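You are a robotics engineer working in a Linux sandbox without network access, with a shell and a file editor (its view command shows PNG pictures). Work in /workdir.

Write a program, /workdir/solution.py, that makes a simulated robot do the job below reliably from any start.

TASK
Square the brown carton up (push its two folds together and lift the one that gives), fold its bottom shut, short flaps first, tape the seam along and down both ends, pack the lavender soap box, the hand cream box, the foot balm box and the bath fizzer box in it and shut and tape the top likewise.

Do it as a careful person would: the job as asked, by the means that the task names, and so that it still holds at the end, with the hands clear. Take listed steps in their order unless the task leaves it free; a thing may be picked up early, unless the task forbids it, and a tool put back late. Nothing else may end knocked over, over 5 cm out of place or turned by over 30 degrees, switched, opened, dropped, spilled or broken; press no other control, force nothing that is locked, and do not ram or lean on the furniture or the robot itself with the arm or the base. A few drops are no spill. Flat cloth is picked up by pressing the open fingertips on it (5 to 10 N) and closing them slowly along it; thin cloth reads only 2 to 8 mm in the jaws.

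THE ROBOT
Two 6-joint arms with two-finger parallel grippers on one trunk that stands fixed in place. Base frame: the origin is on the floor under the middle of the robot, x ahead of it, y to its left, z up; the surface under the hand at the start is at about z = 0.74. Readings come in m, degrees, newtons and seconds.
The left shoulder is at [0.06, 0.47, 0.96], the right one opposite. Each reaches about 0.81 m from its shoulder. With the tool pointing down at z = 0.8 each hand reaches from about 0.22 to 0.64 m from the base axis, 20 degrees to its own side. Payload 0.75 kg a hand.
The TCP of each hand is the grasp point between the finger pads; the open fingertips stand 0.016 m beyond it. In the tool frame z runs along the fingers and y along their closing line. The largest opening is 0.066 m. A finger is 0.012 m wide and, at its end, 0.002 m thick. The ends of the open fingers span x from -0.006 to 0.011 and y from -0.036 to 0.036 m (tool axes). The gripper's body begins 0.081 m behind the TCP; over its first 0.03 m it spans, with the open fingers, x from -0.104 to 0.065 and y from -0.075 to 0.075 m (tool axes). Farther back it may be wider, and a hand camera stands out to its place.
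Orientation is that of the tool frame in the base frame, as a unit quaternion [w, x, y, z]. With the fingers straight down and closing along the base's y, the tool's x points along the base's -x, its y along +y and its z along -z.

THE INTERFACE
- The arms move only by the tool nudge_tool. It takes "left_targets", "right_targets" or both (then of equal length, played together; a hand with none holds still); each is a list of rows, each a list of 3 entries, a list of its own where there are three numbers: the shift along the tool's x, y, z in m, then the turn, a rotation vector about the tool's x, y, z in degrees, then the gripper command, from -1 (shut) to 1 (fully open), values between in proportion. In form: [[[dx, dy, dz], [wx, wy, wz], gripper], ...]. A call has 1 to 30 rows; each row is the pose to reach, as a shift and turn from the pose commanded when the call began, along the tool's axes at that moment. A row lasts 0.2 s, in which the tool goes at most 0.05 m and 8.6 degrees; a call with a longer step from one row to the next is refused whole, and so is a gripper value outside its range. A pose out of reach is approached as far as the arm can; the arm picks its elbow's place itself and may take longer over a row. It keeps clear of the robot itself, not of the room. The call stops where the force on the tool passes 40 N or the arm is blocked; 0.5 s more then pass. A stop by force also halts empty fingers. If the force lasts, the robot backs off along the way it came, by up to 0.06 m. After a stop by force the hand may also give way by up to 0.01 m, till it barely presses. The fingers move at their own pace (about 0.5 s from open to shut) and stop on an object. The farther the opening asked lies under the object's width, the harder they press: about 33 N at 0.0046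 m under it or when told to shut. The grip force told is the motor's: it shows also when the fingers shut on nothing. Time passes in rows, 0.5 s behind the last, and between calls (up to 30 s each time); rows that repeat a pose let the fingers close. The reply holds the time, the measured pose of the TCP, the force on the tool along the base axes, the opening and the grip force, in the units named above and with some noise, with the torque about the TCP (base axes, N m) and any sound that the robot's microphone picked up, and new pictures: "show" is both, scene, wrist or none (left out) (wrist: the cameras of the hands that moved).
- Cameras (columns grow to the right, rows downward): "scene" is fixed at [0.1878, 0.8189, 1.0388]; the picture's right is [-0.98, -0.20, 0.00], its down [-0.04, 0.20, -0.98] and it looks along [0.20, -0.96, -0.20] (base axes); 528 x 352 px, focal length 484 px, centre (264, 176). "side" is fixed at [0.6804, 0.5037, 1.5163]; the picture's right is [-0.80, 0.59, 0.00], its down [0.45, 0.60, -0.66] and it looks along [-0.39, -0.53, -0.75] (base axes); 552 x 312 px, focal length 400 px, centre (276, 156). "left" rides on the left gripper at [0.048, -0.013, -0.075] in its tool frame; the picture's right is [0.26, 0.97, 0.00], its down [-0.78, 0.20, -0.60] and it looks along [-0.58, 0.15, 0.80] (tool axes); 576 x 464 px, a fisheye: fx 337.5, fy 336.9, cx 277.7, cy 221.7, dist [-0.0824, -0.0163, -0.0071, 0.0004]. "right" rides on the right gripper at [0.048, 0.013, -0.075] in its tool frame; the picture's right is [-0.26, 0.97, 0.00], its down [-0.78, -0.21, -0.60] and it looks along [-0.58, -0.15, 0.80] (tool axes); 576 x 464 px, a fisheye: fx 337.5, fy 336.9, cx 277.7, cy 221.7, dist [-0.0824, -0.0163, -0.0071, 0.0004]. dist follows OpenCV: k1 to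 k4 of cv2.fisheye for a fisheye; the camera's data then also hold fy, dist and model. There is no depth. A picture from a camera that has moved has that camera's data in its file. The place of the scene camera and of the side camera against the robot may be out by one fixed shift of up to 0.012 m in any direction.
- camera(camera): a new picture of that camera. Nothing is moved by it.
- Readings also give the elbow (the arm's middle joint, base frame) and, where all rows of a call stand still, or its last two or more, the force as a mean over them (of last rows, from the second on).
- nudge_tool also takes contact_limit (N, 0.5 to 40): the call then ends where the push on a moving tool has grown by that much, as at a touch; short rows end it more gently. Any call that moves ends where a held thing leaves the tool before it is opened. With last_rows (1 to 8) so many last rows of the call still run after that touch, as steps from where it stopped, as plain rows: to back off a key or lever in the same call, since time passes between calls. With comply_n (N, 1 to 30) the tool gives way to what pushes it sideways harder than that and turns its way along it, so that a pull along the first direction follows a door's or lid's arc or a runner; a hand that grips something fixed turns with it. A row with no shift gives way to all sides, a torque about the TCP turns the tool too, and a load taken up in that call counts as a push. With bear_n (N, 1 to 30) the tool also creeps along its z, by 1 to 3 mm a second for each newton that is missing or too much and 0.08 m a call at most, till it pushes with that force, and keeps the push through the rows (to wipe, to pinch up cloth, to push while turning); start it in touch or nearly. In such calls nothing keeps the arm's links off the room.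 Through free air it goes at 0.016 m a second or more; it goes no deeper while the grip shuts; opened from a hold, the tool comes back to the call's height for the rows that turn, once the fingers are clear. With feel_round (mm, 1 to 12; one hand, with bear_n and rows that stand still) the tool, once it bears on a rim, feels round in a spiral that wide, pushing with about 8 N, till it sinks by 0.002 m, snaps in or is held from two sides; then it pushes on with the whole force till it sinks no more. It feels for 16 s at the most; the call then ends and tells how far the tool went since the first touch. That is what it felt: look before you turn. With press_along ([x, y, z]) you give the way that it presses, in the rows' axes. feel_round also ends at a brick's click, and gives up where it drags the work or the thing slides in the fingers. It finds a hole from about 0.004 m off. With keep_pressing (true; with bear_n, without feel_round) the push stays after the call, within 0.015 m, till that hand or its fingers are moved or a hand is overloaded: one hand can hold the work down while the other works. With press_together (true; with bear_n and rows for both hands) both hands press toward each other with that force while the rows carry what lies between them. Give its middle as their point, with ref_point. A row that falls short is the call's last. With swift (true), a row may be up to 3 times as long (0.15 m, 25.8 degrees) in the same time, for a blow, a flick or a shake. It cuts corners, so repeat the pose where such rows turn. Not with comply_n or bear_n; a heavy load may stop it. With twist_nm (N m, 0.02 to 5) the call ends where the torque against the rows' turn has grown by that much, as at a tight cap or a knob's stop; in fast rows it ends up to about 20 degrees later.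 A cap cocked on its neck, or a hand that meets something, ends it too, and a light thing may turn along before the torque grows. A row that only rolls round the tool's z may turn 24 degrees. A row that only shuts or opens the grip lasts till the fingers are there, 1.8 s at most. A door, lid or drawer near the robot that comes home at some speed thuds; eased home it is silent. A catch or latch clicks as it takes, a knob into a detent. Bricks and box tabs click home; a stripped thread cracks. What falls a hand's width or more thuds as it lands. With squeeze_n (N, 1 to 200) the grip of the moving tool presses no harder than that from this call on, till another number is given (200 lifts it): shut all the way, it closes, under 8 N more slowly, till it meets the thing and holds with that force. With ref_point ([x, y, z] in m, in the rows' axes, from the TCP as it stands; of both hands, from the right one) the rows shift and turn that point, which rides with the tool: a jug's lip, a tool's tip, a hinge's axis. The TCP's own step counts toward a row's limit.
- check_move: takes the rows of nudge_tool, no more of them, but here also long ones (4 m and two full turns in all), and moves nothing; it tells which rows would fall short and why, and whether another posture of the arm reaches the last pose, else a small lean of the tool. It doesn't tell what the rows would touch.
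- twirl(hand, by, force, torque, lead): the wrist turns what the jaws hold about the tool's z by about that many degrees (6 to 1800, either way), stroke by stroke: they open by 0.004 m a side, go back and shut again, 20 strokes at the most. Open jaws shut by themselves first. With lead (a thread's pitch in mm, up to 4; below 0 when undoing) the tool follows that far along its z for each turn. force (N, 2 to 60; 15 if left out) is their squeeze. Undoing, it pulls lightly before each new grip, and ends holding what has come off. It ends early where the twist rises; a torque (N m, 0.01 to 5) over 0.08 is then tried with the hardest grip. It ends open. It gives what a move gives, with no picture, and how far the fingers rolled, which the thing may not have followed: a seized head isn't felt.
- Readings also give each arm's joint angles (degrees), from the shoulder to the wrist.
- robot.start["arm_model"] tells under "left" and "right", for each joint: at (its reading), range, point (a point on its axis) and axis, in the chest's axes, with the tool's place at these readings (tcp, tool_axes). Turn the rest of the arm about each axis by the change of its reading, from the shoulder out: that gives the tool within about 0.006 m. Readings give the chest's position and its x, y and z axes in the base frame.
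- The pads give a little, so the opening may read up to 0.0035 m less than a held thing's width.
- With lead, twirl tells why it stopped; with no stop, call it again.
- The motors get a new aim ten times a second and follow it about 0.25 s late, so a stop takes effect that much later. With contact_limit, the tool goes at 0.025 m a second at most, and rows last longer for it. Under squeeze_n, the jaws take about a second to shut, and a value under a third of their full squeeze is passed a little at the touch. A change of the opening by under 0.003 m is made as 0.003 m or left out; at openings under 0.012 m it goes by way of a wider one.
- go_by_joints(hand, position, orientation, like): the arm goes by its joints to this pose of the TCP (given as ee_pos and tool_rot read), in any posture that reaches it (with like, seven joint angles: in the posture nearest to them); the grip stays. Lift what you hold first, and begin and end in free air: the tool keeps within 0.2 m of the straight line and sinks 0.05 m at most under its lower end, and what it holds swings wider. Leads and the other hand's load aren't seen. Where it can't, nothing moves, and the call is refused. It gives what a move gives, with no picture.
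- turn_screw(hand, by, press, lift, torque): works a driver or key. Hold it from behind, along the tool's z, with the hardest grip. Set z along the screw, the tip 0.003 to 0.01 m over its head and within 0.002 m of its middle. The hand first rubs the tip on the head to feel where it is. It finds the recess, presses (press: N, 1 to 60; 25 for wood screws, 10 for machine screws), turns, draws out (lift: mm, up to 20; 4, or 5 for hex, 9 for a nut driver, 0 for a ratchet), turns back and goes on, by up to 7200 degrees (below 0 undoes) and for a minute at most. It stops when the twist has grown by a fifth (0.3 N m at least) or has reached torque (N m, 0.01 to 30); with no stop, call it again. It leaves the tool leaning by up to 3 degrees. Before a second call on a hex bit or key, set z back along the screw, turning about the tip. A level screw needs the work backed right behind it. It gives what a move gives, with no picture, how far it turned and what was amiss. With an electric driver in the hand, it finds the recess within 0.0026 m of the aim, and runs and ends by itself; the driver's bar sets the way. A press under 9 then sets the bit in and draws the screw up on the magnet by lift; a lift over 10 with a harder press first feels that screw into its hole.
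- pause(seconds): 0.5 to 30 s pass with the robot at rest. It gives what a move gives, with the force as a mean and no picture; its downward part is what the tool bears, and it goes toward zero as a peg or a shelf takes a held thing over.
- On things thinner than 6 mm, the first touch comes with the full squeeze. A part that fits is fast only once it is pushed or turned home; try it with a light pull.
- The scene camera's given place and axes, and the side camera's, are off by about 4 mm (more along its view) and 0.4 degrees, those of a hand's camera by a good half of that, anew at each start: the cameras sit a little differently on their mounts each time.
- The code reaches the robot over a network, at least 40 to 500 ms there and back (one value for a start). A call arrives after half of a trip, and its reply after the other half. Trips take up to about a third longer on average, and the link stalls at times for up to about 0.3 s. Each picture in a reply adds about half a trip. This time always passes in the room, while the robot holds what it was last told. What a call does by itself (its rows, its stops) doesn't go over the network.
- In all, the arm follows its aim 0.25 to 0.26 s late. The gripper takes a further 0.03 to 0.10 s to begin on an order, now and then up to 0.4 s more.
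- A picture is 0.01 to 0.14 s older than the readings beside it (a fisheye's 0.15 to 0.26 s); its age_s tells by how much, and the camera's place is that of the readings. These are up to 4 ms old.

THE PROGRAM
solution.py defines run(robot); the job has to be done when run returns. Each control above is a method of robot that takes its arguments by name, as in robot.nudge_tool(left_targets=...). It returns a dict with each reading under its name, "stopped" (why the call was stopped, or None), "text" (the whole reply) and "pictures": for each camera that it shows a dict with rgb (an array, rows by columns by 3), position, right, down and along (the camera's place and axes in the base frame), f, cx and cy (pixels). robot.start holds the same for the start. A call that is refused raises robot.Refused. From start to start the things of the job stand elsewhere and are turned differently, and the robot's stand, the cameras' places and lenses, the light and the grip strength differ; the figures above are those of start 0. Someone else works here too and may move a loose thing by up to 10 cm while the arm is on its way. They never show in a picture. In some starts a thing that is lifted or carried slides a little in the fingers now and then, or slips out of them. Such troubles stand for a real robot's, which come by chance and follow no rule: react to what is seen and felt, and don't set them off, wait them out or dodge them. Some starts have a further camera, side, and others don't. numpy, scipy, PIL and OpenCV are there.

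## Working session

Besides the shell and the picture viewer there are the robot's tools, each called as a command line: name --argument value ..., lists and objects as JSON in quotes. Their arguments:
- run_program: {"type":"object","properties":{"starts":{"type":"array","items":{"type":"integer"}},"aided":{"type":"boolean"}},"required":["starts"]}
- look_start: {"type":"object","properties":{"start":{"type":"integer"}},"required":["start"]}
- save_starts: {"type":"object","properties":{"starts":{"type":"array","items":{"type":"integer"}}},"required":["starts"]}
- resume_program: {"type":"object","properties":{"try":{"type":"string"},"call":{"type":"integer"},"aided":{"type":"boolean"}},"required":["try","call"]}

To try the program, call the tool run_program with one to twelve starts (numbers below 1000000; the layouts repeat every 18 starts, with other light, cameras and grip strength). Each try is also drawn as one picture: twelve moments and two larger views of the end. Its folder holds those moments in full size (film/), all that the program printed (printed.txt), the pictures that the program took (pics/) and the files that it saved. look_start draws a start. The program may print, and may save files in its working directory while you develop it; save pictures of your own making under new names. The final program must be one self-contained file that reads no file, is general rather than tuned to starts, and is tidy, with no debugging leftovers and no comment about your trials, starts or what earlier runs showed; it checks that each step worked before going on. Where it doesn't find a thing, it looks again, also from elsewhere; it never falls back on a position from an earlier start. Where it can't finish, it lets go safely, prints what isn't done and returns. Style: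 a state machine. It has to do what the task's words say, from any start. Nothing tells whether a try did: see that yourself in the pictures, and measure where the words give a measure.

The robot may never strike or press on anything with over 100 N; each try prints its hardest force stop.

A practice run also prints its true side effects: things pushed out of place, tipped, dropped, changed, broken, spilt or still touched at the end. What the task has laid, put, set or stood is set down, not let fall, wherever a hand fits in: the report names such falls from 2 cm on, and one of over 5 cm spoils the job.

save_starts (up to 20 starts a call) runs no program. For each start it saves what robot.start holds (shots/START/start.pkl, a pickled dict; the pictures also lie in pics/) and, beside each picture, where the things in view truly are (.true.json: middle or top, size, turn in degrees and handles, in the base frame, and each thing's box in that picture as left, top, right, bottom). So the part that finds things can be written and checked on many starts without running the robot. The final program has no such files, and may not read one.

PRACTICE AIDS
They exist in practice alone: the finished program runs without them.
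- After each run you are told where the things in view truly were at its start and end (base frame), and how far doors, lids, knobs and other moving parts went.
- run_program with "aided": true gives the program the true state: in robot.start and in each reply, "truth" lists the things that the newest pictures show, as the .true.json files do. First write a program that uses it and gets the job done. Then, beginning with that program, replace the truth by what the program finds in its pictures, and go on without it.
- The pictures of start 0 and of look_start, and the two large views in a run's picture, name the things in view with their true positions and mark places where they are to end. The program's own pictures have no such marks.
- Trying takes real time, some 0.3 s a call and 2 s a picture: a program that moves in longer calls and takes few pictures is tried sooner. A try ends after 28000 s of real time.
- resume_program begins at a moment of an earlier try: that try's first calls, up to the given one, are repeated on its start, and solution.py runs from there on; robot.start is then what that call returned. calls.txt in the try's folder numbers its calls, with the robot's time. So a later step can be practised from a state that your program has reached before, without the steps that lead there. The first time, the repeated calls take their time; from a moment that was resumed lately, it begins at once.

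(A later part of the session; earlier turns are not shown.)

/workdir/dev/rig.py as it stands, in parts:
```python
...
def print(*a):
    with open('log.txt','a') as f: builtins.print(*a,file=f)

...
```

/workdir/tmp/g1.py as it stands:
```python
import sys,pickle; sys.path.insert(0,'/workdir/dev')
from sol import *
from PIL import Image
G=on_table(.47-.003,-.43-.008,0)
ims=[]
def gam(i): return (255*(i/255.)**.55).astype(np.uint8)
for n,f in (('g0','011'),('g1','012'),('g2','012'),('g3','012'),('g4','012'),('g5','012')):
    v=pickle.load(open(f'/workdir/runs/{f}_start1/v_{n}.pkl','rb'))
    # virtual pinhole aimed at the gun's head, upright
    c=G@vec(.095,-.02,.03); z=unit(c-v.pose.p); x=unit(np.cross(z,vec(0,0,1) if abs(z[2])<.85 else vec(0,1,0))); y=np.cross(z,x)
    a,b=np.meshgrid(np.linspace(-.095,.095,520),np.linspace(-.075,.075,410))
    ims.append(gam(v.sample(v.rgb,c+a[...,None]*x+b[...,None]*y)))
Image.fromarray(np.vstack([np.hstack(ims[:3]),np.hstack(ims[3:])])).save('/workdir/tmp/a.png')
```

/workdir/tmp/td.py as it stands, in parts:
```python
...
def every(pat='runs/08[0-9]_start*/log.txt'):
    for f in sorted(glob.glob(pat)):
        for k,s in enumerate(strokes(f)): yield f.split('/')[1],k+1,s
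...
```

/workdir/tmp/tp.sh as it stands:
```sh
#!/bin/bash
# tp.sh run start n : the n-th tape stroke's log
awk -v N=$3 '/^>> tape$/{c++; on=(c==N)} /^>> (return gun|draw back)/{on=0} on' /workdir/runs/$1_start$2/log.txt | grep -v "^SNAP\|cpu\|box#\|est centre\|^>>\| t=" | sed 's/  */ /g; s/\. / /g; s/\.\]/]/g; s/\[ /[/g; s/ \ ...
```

```bash
cd /workdir; bash tmp/tp.sh 085 16 1 | sed 's/ G[0-9]*//'; ls runs/085_start16/t_*
```

```text
#277 [-128 6 -52 8 0 0] err [3 2 -1] w 21.7 F [-9 -6 -2] TRUE [-127 4 -54] rot [0.2 -0.5] th 1.3
#279 [-104 6 -52 7 5 0] err [-1 4 -2] w 22.6 F [-11 -5 -4] TRUE [-116 2 -53] rot [-0.2 4.3] th 1.3
#281 [-104 6 -52 7 5 0] err [-2 4 -2] w 22.8 F [-11 -6 -3] TRUE [-115 3 -53] rot [-0.3 4.3] th 1.3
#283 [-104 6 -52 7 5 0] err [-3 -2 0] w 22.8 F [-11 -5 -4] TRUE [-114 6 -56] rot [0.3 4.4] th 1.3
#285 [-100 6 -40 7 5 0] err [1 -6 6] w 22.9 F [-6 -2 -8] TRUE [-116 11 -49] rot [0.5 5] th 1.5
#287 [-100 6 -40 7 5 0] err [0 -3 0] w 22.9 F [-7 -1 -7] TRUE [-115 8 -44] rot [0.5 4.8] th 2.0
#289 [-96 6 -52 5 5 0] err [1 1 -6] w 22.9 F [3 3 -5] TRUE [-115 6 -49] rot [-0.4 5.7] th 1.4 < rip>
#291 [-96 6 -52 5 5 0] err [-1 1 -1] w 23.2 F [-3 2 -3] TRUE [-114 6 -55] rot [-0.2 5.9] th 1.3
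#293 [-89 6 -14 6 5 0] err [1 -1 4] w 23.7 F [-6 0 -8] TRUE [-116 8 -21] rot [-0.4 7.7] th 1.8 < rip>
#295 [-89 6 -14 6 5 0] err [1 0 -1] w 23.7 F [-9 -3 -4] TRUE [-114 5 -17] rot [0.2 7.5] th 2.3 < rip>
#297 [-94 -4 28 -3 0 0] err [1 -2 -5] w 21.7 F [9 5 -9] TRUE [-89 2 29] rot [-1.1 -1] th 0.1 < rip>
#299 [-94 -4 28 -3 0 0] err [3 -2 -2] w 21.7 F [8 5 -8] TRUE [-91 1 25] rot [-0.7 -0.8] th 0.1
#301 [-87 -4 16 -3 2 -6] err [-4 -1 -3] w 21.7 F [-9 -6 6] TRUE [-76 -1 14] rot [-0.7 -1] th -0.2 < rip>
#303 [-63 -5 18 -3 1 -8] err [1 -3 0] w 21.7 F [-8 -5 8] TRUE [-57 3 15] rot [-1.3 -1.3] th -0.8 < rip>
#305 [-36 -5 18 -3 1 -8] err [2 -3 0] w 21.7 F [-7 -5 4] TRUE [-32 2 14] rot [-1.2 -1] th -0.6 < rip>
#307 [-10 -5 18 -3 1 -8] err [1 -2 0] w 21.7 F [-6 -4 5] TRUE [-5 2 14] rot [-1.4 -0.8] th -0.6 < rip>
#311 [26 -8 18 -3 1 -8] err [1 -2 0] w 21.7 F [-6 -5 4] TRUE [33 4 15] rot [-1.1 -1.7] th -0.2 < rip, rip>
#313 [60 -8 18 -3 1 -8] err [3 -1 0] w 21.7 F [-5 -4 5] TRUE [65 3 14] rot [-1.2 -1.2] th -0.1 < rip>
#317 [94 -10 36 73 0 0] err [0 1 -2] w 21.7 F [-2 3 -2] TRUE [90 0 31] rot [-1.3 -1.1] th 17.4 < rip>
#319 [94 -10 16 73 0 -5] err [4 -1 -2] w 21.7 F [-1 3 0] TRUE [87 2 14] rot [-0.6 -0.3] th 5.4
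#321 [121 -6 -7 73 0 0] err [3 1 -5] w 21.7 F [-3 4 -2] TRUE [118 6 -7] rot [-1.4 -1.4] th 0.4
#323 [121 -6 -7 73 0 0] err [1 1 -2] w 21.7 F [-3 3 -3] TRUE [119 4 -9] rot [-0.8 -1.3] th 1.0
#325 [114 -6 -12 73 -5 0] err [5 0 -1] w 22.8 F [4 3 -1] TRUE [118 16 -30] rot [-4.1 -5.8] th -3.4
#327 [106 -20 9 73 -5 0] err [5 -2 5] w 24.0 F [4 -1 -8] TRUE [118 13 -26] rot [-7.1 -9.6] th -6.0
#329 [98 -22 13 73 -5 0] err [1 2 4] w 24.4 F [5 0 -8] TRUE [119 11 -26] rot [-8.3 -11.1] th -6.8
#331 [90 -22 13 73 -5 0] err [-1 2 2] w 25.3 F [6 -2 -8] TRUE [119 14 -31] rot [-9.5 -13.4] th -8.2 < rip>
#333 [85 -22 -1 72 -5 0] err [-1 3 0] w 26.0 F [4 0 -1] TRUE [119 17 -47] rot [-10.7 -15.1] th -9.6 < rip>
#335 [82 -22 -27 63 -5 0] err [2 1 -2] w 26.0 F [5 -6 -7] TRUE [122 18 -67] rot [-10.7 -15.6] th -9.2
#337 [85 -31 11 73 -5 0] err [5 -2 6] w 26.6 F [2 4 -2] TRUE [121 15 -46] rot [-11.7 -16.8] th -10.6
#339 [82 -31 -27 63 -5 0] err [7 1 -4] w 26.6 F [4 -6 -7] TRUE [120 14 -68] rot [-12 -16.7] th -10.4
#341 [85 -13 11 73 -5 0] err [4 -1 5] w 26.6 F [3 -2 -3] TRUE [120 30 -45] rot [-11.3 -16.6] th -9.8
#343 [82 -13 -27 63 -5 0] err [7 -1 -2] w 26.6 F [5 -5 -6] TRUE [122 33 -71] rot [-11.7 -17.3] th -10.5
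#345 [85 -40 11 73 -5 0] err [5 -3 4] w 26.7 F [1 4 -4] TRUE [118 7 -44] rot [-11.8 -16.7] th -11.0
#347 [82 -40 -27 63 -5 0] err [8 0 -4] w 26.7 F [4 -6 -6] TRUE [121 5 -69] rot [-11.9 -17.4] th -10.6
#349 [85 -4 11 73 -5 0] err [4 -1 8] w 26.7 F [5 -6 -7] TRUE [121 42 -48] rot [-12.2 -16.9] th -11.2
#351 [82 -4 -27 63 -5 0] err [7 -2 0] w 26.7 F [4 -4 -7] TRUE [121 42 -72] rot [-11.6 -16.9] th -10.6
 TROUBLE no tape comes off the roll on the near end ['step', 'tape_end', 'lay']ls: cannot access 'runs/085_start16/t_*': No such file or directory
```

```bash
cd /workdir && cat > tmp/td6.py <<'E'
import sys,re; sys.path.insert(0,'tmp')
from td import *
print('G | corner: x z th rot | wall: err_x twist th rot')
for name,j,s in every('runs/08[234]*/log.txt'):
    G=np.median([int(g) for g in re.findall(r' G(\d+) ',open('runs/%s/log.txt'%name).read())] or [0])
    C=[r for r in s if r['st'][0]==121]; L=[r for r in s if r['st'][3]==-5 and r['st'][2]>=72 and r['p'][0]<121]
    o=[r for i,r in enumerate(L) if i==0 or r['st'][0]!=L[i-1]['st'][0]]
    if o and C: print(name[1:3]+'s'+name[9:],j,'G%d'%G,'th%.0f r%.0f |'%(C[-1]['th'],C[-1]['rot'][0]),' | '.join('e%d %.0f° th%.0f r%.0f%s'%(r['err'][0],-r['rot'][1],r['th'],r['rot'][0],'*'*r['rips']) for r in o))
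E
python3 tmp/td6.py
```

```text
G | corner: x z th rot | wall: err_x twist th rot
82s3 1 G33 th-0 r-2 | e4 4° th-2 r-3* | e5 7° th-6 r-6* | e3 7° th-6 r-7
83s12 1 G28 th1 r-1 | e10 5° th-2 r-3 | e9 9° th-4 r-4 | e7 9° th-2 r-4
83s12 2 G28 th1 r-2 | e11 9° th-2 r-3 | e5 8° th-2 r-3 | e3 8° th-3 r-4*
83s13 1 G33 th1 r-1 | e-1 5° th-2 r-4* | e-3 7° th-1 r-3 | e-4 9° th-2 r-4*
83s13 2 G33 th0 r-1 | e-2 4° th-1 r-2* | e-2 7° th-3 r-3* | e0 9° th-4 r-5
83s13 3 G33 th1 r0 | e-2 4° th-1 r-2* | e-4 6° th-1 r-2 | e-5 7° th-1 r-3*
83s13 4 G33 th0 r0 | e-5 2° th-1 r-2* | e-5 6° th-2 r-3* | e-2 9° th-2 r-3
83s15 1 G33 th3 r-1 | e5 6° th0 r-3 | e2 8° th-2 r-5 | e0 8° th-2 r-6*
83s15 2 G33 th2 r-0 | e6 5° th1 r-0 | e4 8° th-1 r-2 | e2 7° th-1 r-2*
83s16 1 G25 th3 r-0 | e11 11° th-2 r-3 | e5 11° th-2 r-4 | e4 11° th-1 r-4
83s16 2 G25 th1 r-1 | e5 6° th-2 r-3 | e2 8° th-2 r-3 | e3 9° th-3 r-4
83s16 3 G25 th2 r1 | e4 4° th-1 r-2 | e5 8° th-3 r-3*
83s16 4 G25 th1 r-1 | e10 10° th-2 r-2 | e4 10° th-2 r-3 | e2 10° th-2 r-3
83s17 1 G21 th2 r-1 | e13 7° th-2 r-2* | e6 7° th-0 r-2 | e4 7° th-1 r-3
83s17 2 G21 th1 r-2 | e13 6° th-2 r-3 | e6 6° th-2 r-3 | e4 7° th-1 r-3
83s17 3 G21 th1 r-1 | e9 7° th-2 r-3 | e3 7° th-2 r-3 | e2 8° th-4 r-5
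83s17 4 G21 th3 r-0 | e35 -9° th-5 r-0* | e-2 -7° th-2 r-2 | e5 -8° th-2 r-2
83s22 1 G26 th2 r-1 | e11 7° th-1 r-2 | e5 7° th-2 r-4 | e3 8° th-1 r-4
83s22 2 G26 th-4 r-8 | e13 6° th-8 r-8 | e6 7° th-6 r-8 | e4 6° th-6 r-8
83s22 3 G26 th3 r-2 | e6 6° th-1 r-5 | e3 7° th-2 r-6 | e2 8° th-2 r-6
83s22 4 G26 th3 r-0 | e0 1° th-1 r-3* | e-6 2° th-1 r-4* | e-9 8° th-2 r-5
83s22 5 G26 th2 r-1 | e9 7° th0 r-2 | e4 8° th-1 r-3* | e3 8° th-2 r-4
83s23 1 G33 th1 r1 | e-1 1° th1 r1 | e-7 1° th1 r-0 | e-6 1° th-1 r0
83s23 2 G33 th3 r1 | e0 1° th3 r1* | e-6 1° th3 r1* | e-2 2° th-1 r-0*
83s23 3 G33 th2 r-0 | e5 2° th1 r-0 | e2 4° th1 r-0* | e2 5° th0 r-1*
83s25 1 G26 th0 r-2 | e11 7° th-2 r-4 | e5 8° th-2 r-4 | e3 8° th-4 r-6
83s25 2 G26 th-0 r-3 | e9 7° th-2 r-4* | e3 8° th-3 r-5 | e3 8° th-6 r-8
83s25 3 G26 th2 r-1 | e4 2° th0 r-2 | e1 5° th-2 r-4* | e2 7° th-2 r-4
83s25 4 G26 th1 r-1 | e8 6° th-2 r-3 | e7 9° th-3 r-4 | e4 9° th-2 r-4
83s27 1 G33 th1 r-2 | e2 2° th-1 r-3* | e-2 4° th-2 r-4 | e-3 5° th-2 r-4*
83s27 2 G33 th2 r-0 | e5 3° th2 r-0* | e-1 3° th2 r-0* | e-4 4° th2 r-0*
84s16 1 G25 th2 r1 | e7 6° th-2 r-2 | e10 11° th-5 r-5*
```

```bash
cd /workdir && wc -l src/*.py && cat dev/cfg.py && cat dev/g1.py
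```

```text
   183 src/10_geometry.py
   257 src/20_motion.py
   154 src/25_space.py
   210 src/30_camera.py
    99 src/40_flat.py
    42 src/45_table.py
    93 src/50_views.py
   106 src/60_carton.py
   183 src/61_touches.py
   106 src/62_boxes.py
   183 src/65_gun.py
   298 src/70_bench.py
   529 src/80_job.py
  2443 total
from lab import *
VERBOSE=True
UNTIL=['turn_over','clear_carton','draw_back']
EACH='run'
def true_rim(J):
    t=J.robot.truth; W=[np.array(t['brown carton'+w]['centre']) for w in ('',' back wall',' left wall',' right wall')]
    yaw=bearing(W[3]-W[2]); yaw+=180*(abs(wrap(yaw-J.carton.rim.yaw))>90)
    return Pose(np.mean(W,0)+(0,0,.0505),rot_z(yaw))
def gun_truth(J):
    t=J.robot.truth.get('tape gun')
    if 'tape gun' not in J.robot.fresh: return ''
    g=J.right.pose@(J.stroke.hold if getattr(J,"stroke",None) else GUN_HOLD).inv(); d=unit(np.array(t['centre'])-t['handles'][0]); m=g.R@unit(vec(.093,.018,0))
    w=np.cross(m,d); R=Rotation.from_rotvec(w).as_matrix()@g.R; U=true_rim(J)
    roller=U.inv()@(t['centre']+R@(ROLLER-(0,0,.029)))
    return 'TRUE %s rot %s th %.1f'%(np.round(1e3*roller),np.round(np.degrees(g.R.T@w)[1:],1),-np.degrees(np.arcsin((U.R.T@d)[1])))
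def tape_pics(J):
    U=J.carton.rim
    for k,(hand,pts) in enumerate((('right',block_points((-.105,-.03,-.05),(-.06,.03,0))),('right',block_points((.06,-.03,-.05),(.105,.03,0))))):
        arm=J.arms[hand]; J.grip(hand,OPEN,2); P=viewing_postures(J.space(hand),U@pts,(.16,.3),150,.9)
        sg=-1 if k==0 else 1
        q=max(P,key=lambda q:sg*unit(U.inv()@(arm.place(q)@arm.lens.mount.p)-(sg*.1,0,0))[0]); J.travel(hand,q); v=J.look(hand)
        grid=np.stack(np.meshgrid(np.arange(-.08,.08,.0005),np.arange(-.07,.21,.0005)),-1); y,s=grid[...,0],grid[...,1]
        G=np.stack([sg*np.where(s<0,.1035,.1035-s),y,np.where(s<0,s+.0035,.0035)],-1)
        im=v.sample(v.rgb,U@G).transpose(1,0,2).copy(); im[:8,::20]=(0,0,255); im[:16,140]=(255,0,0)
        Image.fromarray(np.clip(255*(im/255.)**.75,0,255).astype(np.uint8)).save('t_%03d_%s.png'%(J.robot.n,'far' if k==0 else 'near'))
def hook(J,G):
    def after(r,t,*a,**k):
        pic(J,'scene')
        log('#%d'%J.robot.n,np.round(t.aim*(1e3,1e3,1e3,1,1,1)).astype(int),'err',np.round(1e3*t.error()).astype(int),'w %.1f'%(1e3*t.arm.width),'G%.0f'%t.arm.reply['right_gripper_force'],'F',np.round(t.rim.R.T@t.arm.force).astype(int),gun_truth(J))
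    G['wrap_method'](Stroke,EACH,after)
    G['wrap_method'](Job,'return_gun',lambda *a:(J.park('left'),tape_pics(J)))
"""run the real states with logging; settings in dev/cfg.py"""
from lab import *
import cfg, traceback
J=None
def wrap_method(cls,name,after):
    f=getattr(cls,name)
    def g(*a,**k):
        r=f(*a,**k); after(r,*a,**k); return r
    setattr(cls,name,g)
def draw(view,parts,name):
    im=np.ascontiguousarray(view.rgb).copy()
    for p in outline(view,parts)[1]: cv2.circle(im,(int(p[0]),int(p[1])),1,(255,0,0),-1)
    Image.fromarray(im).save(name)
def fitted(r,c,views,*a,**k):
    n=J.robot.n
    log('   fit#%d'%n,r[0].rim.p,'yaw %.1f skew %.1f'%(r[0].rim.yaw,r[0].skew),np.round(r[0].angles),'share %.2f n %d'%r[1:],'moved',np.round(1e3*(r[0].rim.p-c.rim.p)[:2]))
    if not os.path.exists('fit_%03d.pkl'%n): pickle.dump((c,views,J.robot.truth),open('fit_%03d.pkl'%n,'wb'))
    for v in views: draw(v,r[0].parts(),'f_%03d_%s.png'%(n,v.hand))
def packed(job):
    t=job.robot.truth; U=cfg.true_rim(job)
    for n in BOXES:
        if n not in job.boxes and n in t: log('   ',n,'in carton',np.round(1e3*(U.inv()@np.array(t[n]['centre'])-(0,0,FLOOR))),'yaw %.0f'%wrap(t[n]['yaw']-U.yaw),'tilt',t[n].get('tilt'))
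def things(job,tag):
    tap=job.robot; cams=[c for c in ('side','scene') if c in CAMS]
    pic(job,'scene',tag); t=tap.truth; fr=tap.fresh
    if job.carton is None and job.flat is not None:
        F=true_flat(job); log('   flat true',F.p,'%.1f'%F.yaw,'est-true',np.round((job.flat.p-F.p)*1e3),'%.1f'%(job.flat.yaw-F.yaw))
    elif job.carton is not None:
        try: truth_box(job,off=(0,0,0),cams=cams)
        except Exception as e: log('   no truth box',e)
        c=job.carton; log('   est centre',c.rim@vec(0,0,-.0505),'yaw %.1f skew %.1f'%(c.rim.yaw,c.skew),np.round(c.angles))
    if tag=='set_box' and not job.boxes: packed(job)
    if tag in ('take_stock','clear_tray','return_tray','spread_flaps','look_again'):
        g=t['grey gift tray']; log('   tray true',g['centre'],g['yaw'],'est-true',np.round((job.tray.p-g['centre'])*1e3))
        for n,p in job.boxes.items(): log('   ',n,t[n]['centre'],t[n]['yaw'],np.round((p.p-t[n]['centre'])[:2]*1e3),'%.0f'%(wrap(4*(p.yaw-t[n]['yaw']))/4))
def run(robot):
    global J,CAMS
    J,label=begin(robot); J.robot.verbose=cfg.VERBOSE
    CAMS=getattr(J,'cams',None) or list(robot.start['pictures']); J.cams=CAMS
    wrap_method(Carton,'search',fitted)
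    def init(s,*a):
        Exception.__init__(s,*a); log('   TROUBLE',*a,[f.name for f in traceback.extract_stack() if 'sol.py' in f.filename][-5:]); st(J)
    Trouble.__init__=init
    if hasattr(cfg,'hook'): cfg.hook(J,globals())
    state=getattr(cfg,'FROM',None) or label or 'survey'; first=True
    try:
        while state and (first or state not in cfg.UNTIL):
            if not first: snap(J,state)
            first=False; t0=time.process_time(); was=state
            state=J.step(state); log('   cpu %.1f'%(time.process_time()-t0))
            if was not in ('survey','fetch_gun','tape','pick_box') or state=='draw_back':
                try: things(J,was)
                except Exception as e: log('   things failed',repr(e))
        if state: snap(J,state)
    except Exception: log(traceback.format_exc())
```

```bash
cd /workdir && cat src/65_gun.py
```

```text
# ------------------------------------------------------------ the tape gun
# Its frame lies on the table under its middle, x from the handle to the roller. It is taken by the handle from above;
# when lifted it swivels in the fingers till the handle's end meets the hand. Upright, its weight twists it a little.

ROLLER, ROLLER_RADIUS = vec(0.1415, -0.0505, 0.029), 0.012
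GUN_WEIGHT, GUN_MIDDLE, GUN_HANDLE, HANDLE_WIDTH = 4.5, vec(0.02, 0, 0.029), vec(-0.05, -0.018, 0.029), 0.022
GUN_PARTS = [((-0.154, -0.03, 0.01), (-0.03, -0.007, 0.048)), ((-0.02, -0.047, 0), (0.09, 0.063, 0.058)),
             ((0.09, -0.063, 0), (0.154, -0.025, 0.058))]
END_WALL, SEAM = BODY[0] + ROLLER_RADIUS, BOARD + ROLLER_RADIUS


def gun_grasp(height):
    """The tool's pose in the gun's frame, with the fingertips so high over the table."""
    return placed(FINGERTIP, aim(0), (-0.058, -0.018, height))


def gun_hold(height):
    """The tool's pose in the frame of the gun once that has swivelled."""
    pivot = vec(0.003, 0, 0.008)
    return gun_grasp(height) @ Pose(pivot, rot_y(-32 - 600 * height)) @ Pose(-pivot)


def drum(x, y, radius, low, high):
    return np.array([(x + radius * c, y + radius * s, z) for c, s in map(cos_sin, range(0, 360, 15)) for z in (low, high)])


GUN_GRASP, GUN_HOLD = gun_grasp(0.007), gun_hold(0.005)
GUN_LOAD = GUN_HOLD.inv() @ np.vstack([block_points(*part, 0.03) for part in GUN_PARTS])
GUN_SHAPE = [np.array([(x, -0.018 + sy * y, 0.0295 + sz * z) for x in (-0.1535, -0.033)
                       for y, z in ((0.011, 0.0125), (0.007, 0.0165)) for sy in (-1, 1) for sz in (-1, 1)]),
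             drum(0.035, 0.008, 0.054, 0.005, 0.055), drum(0.14, -0.052, ROLLER_RADIUS, 0.005, 0.053)]


def fit_gun(views, guess):
    """The gun's place on the table near a guess, and the share of its outline that fits."""
    x, share, count = fit_outline(views, is_not_mat, lambda x: [moved(guess, *x) @ part for part in GUN_SHAPE], vec(0.02, 0.02, 8))
    return moved(guess, *x), share * (count > 50)


def spot_gun(view):
    """The gun's place, found by its red handle, and the share of its outline that fits."""
    grid, handle = plan_grid(on_table(0.42, -0.52, 0), 0.32, 0.004, 0.035), GUN_SHAPE[0].mean(0) * (1, 1, 0)
    place = match_plan(view.sample(view.evidence(is_red), grid), grid, [GUN_SHAPE[0] - handle], range(0, 180, 4))[0]
    return max((fit_gun([view], place @ Pose(R=rot_z(turn)) @ Pose(-handle)) for turn in (0, 180)), key=lambda fit: fit[1])


def measure_hold(view, tool):
    """How the gun sits in the hand, from the rim of its roll, which shows between the fingers; None if it does not."""
    tape = view.evidence(is_tape)
    band = np.array([[(-0.015, y, 0.055 + z) for y in np.linspace(-0.029, -0.017, 9)] for z in np.linspace(-0.002, 0.002, 8)])

    def contrast(hold):
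        values = view.sample(tape, tool @ hold.inv() @ band)
        return values[:4].mean() - values[4:].mean()

    hold = max(map(gun_hold, np.arange(-0.005, 0.016, 0.0004)), key=contrast)
    return hold if contrast(hold) > 0.5 else None


def gun_hand(rim, x, y, z, lean, hold=GUN_HOLD):
    """The tool pose that sets the roller at x, y, z in the rim's frame, the gun leaning forward by so much.

    It is set a little askew, so that pushing on it does not swivel it back in the fingers."""
    upright, skew = np.array([[1.0, 0, 0], [0, 0, 1], [0, -1, 0]]), 1 + 1.7 * max(cos_sin(lean)[1], 0)
    return rim @ placed(ROLLER, upright @ rot_z(90 + lean) @ rot_y(skew), (x, y, z)) @ hold


class Stroke:
    """Leads the gun's roller along the seam through stations (x, y, z, lean, push along x, push along z)."""

    def __init__(self, rig, rim, hold, station):
        self.rig, self.arm, self.rim, self.hold = rig, rig.right, rim, hold
        self.roller, self.middle = hold.inv() @ ROLLER, hold.inv() @ GUN_MIDDLE
        self.station = self.aim = np.array(station, float)
        self.side, self.extra = 0.0, np.zeros(3)
        self.q = self.arm.solve(gun_hand(rim, *station[:4]), self.arm.q)
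        self.width, rig.heard = self.arm.width, ""

    def posture(self, aim):
        """Joint angles that put the roller in place and, near a straight wrist, give up a little of the gun's bearing."""
        wanted, last = gun_hand(self.rim, *aim[:4], self.hold), self.q

        def misfit(q):
            tool = self.arm.place(q)
            return np.r_[(tool @ self.roller - wanted @ self.roller) / 0.0003, to_rotvec(wanted.R.T @ tool.R) / 3,
                         (q - last) / vec(30, 30, 30, 2.5, 30, 30)]

        self.q = least_squares(misfit, last).x
        push = self.rim.R @ (vec(aim[4], 0, aim[5]) + self.extra)
        return self.q + self.arm.give(self.q, vec(0, 0, GUN_WEIGHT), self.middle) + self.arm.give(self.q, push, self.roller)

    def run(self, *stations, speed=0.02):
        """Go through stations, making up for how far the gun has given way in the fingers."""
        track = []
        for station in stations:
            droop = np.interp(self.twist(), (0, 0.0002, 0.0006, 0.002), (0, 0.007, 0.019, 0.025)) * (station[4] < 0)
            last, self.station = self.aim, np.array(station, float)
            self.aim = self.station + (0, self.side - 0.65 * droop, droop, 0, 0, 0)
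            step = np.abs(self.aim - last)
            count = max(np.linalg.norm(step[:3]) / speed / ROW_TIME, step[3] / 12 / ROW_TIME, step[4:].max() / 2, 1)
            track += [self.posture(aim) for aim in np.linspace(last, self.aim, 1 + int(np.ceil(count)))[1:]]
        stopped = self.rig.play({"right": [(q, SHUT) for q in track + track[-1:]]})
        expect(not stopped, f"the tape gun was stopped: {stopped}")
        expect(self.arm.has_grip(), "the tape gun has slipped out of the fingers")
        self.width = min(self.width, self.arm.width)

    def error(self):
        """From where the roller would be in an unyielding grip to where it is aimed, in the rim's frame."""
        return self.aim[:3] - self.rim.inv() @ (self.arm.pose @ self.roller)

    def twist(self):
        """How far the handle forces the jaws apart, which it does from about 2 N across the gun."""
        return self.arm.width - self.width

    def trail(self):
        """With the gun upright in free air: how far the roller trails by the twist that has stayed."""
        return np.interp(self.twist(), (0.0001, 0.0003, 0.001), (0, 0.012, 0.018))

    def hears(self, sound):
        """Whether there was this sound since it was last asked for. Tape rips as it is laid, and snaps where it is cut."""
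        heard, self.rig.heard = sound in self.rig.heard, self.rig.heard.replace(sound, "")
        return heard

    def correct(self, within=0.004):
        """Push against whatever holds the roller off its aim, along the axes on which it does not press."""
        free = vec(abs(self.station[4]) < 3, 1, self.station[5] == 0)
        self.extra *= free
        for _ in range(4):
            error = self.error() * free
            if np.abs(error).max() < within:
                return
            stiffness = self.rim.R.T @ self.arm.stiffness(self.roller) @ self.rim.R
            self.extra = np.clip(self.extra + 0.7 * (stiffness @ error) * free, -10, 10)
            self.run(self.station)

    def lay(self, part, *stations, back=None):
        """Go through stations till tape comes off the roll. If none does, go back and try a little to either side."""
        back, middle = self.station if back is None else back, self.side
        self.hears("rip")
        for side in (0, -0.009, 0.009, -0.018, 0.018):
            if side:
                self.side = middle + side
                self.run(back)
            for station in stations:
                self.run(station)
                self.correct(0.006 if station[4] < 0 else 0.004)
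                if self.hears("rip"):
                    return
        raise Trouble(f"no tape comes off the roll on {part}")

    def expect_whole(self, part):
        expect(not self.hears("snap"), f"the tape has broken on {part}")

    def roll(self, y, *xs):
        """Along the top, bearing on it at the height where it is felt to be."""
        for x in xs:
            height = np.clip(self.aim[2] - self.error()[2], SEAM - 0.008, SEAM + 0.003)
            self.lay("the seam", (x, y, height, -3, 1, -8))
            expect(self.twist() < 0.0015, "the roller has caught on something")

    def feel_top(self):
        """Set the roller down lightly, and from now on take heights from where it comes to rest."""
        x, y, _, lean = self.station[:4]
        self.run((x, y, SEAM, lean, 0, -5))
        self.rim = self.rim.shifted(0, 0, np.clip(-self.error()[2], -0.012, 0.012))

    def leave(self):
        """Take the roller off the wall that it is on, and up."""
        x, y, z, lean = self.station[:4]
        x = np.copysign(0.13, x) if z < 0 else x
        self.extra[:] = 0
        self.run((x, y, self.aim[2] + 0.006, lean, 0, 0))
        self.run((x, y, 0.04, max(lean, 40) if x > 0.1 else lean, 0, 0), speed=0.06)


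def taping_plan(rim):
    """The stroke in two runs, since the wrist passes through straight as the gun leans forward."""
    upright = ((-0.15, 0, -0.03, 8), (-0.085, 0, -0.05, 5), (-0.09, 0, SEAM, -3), (0, 0, SEAM, -3), (0.09, 0, SEAM, -3))
    leaning = ((0.123, -0.01, -0.005, 73), (0.105, -0.01, -0.025, 73), (0.106, -0.01, -0.055, 63))
    return [("right", np.vstack([hand_points(HANDLE_WIDTH), GUN_LOAD]), [gun_hand(rim, *station) for station in run])
            for run in (upright, leaning)]
```

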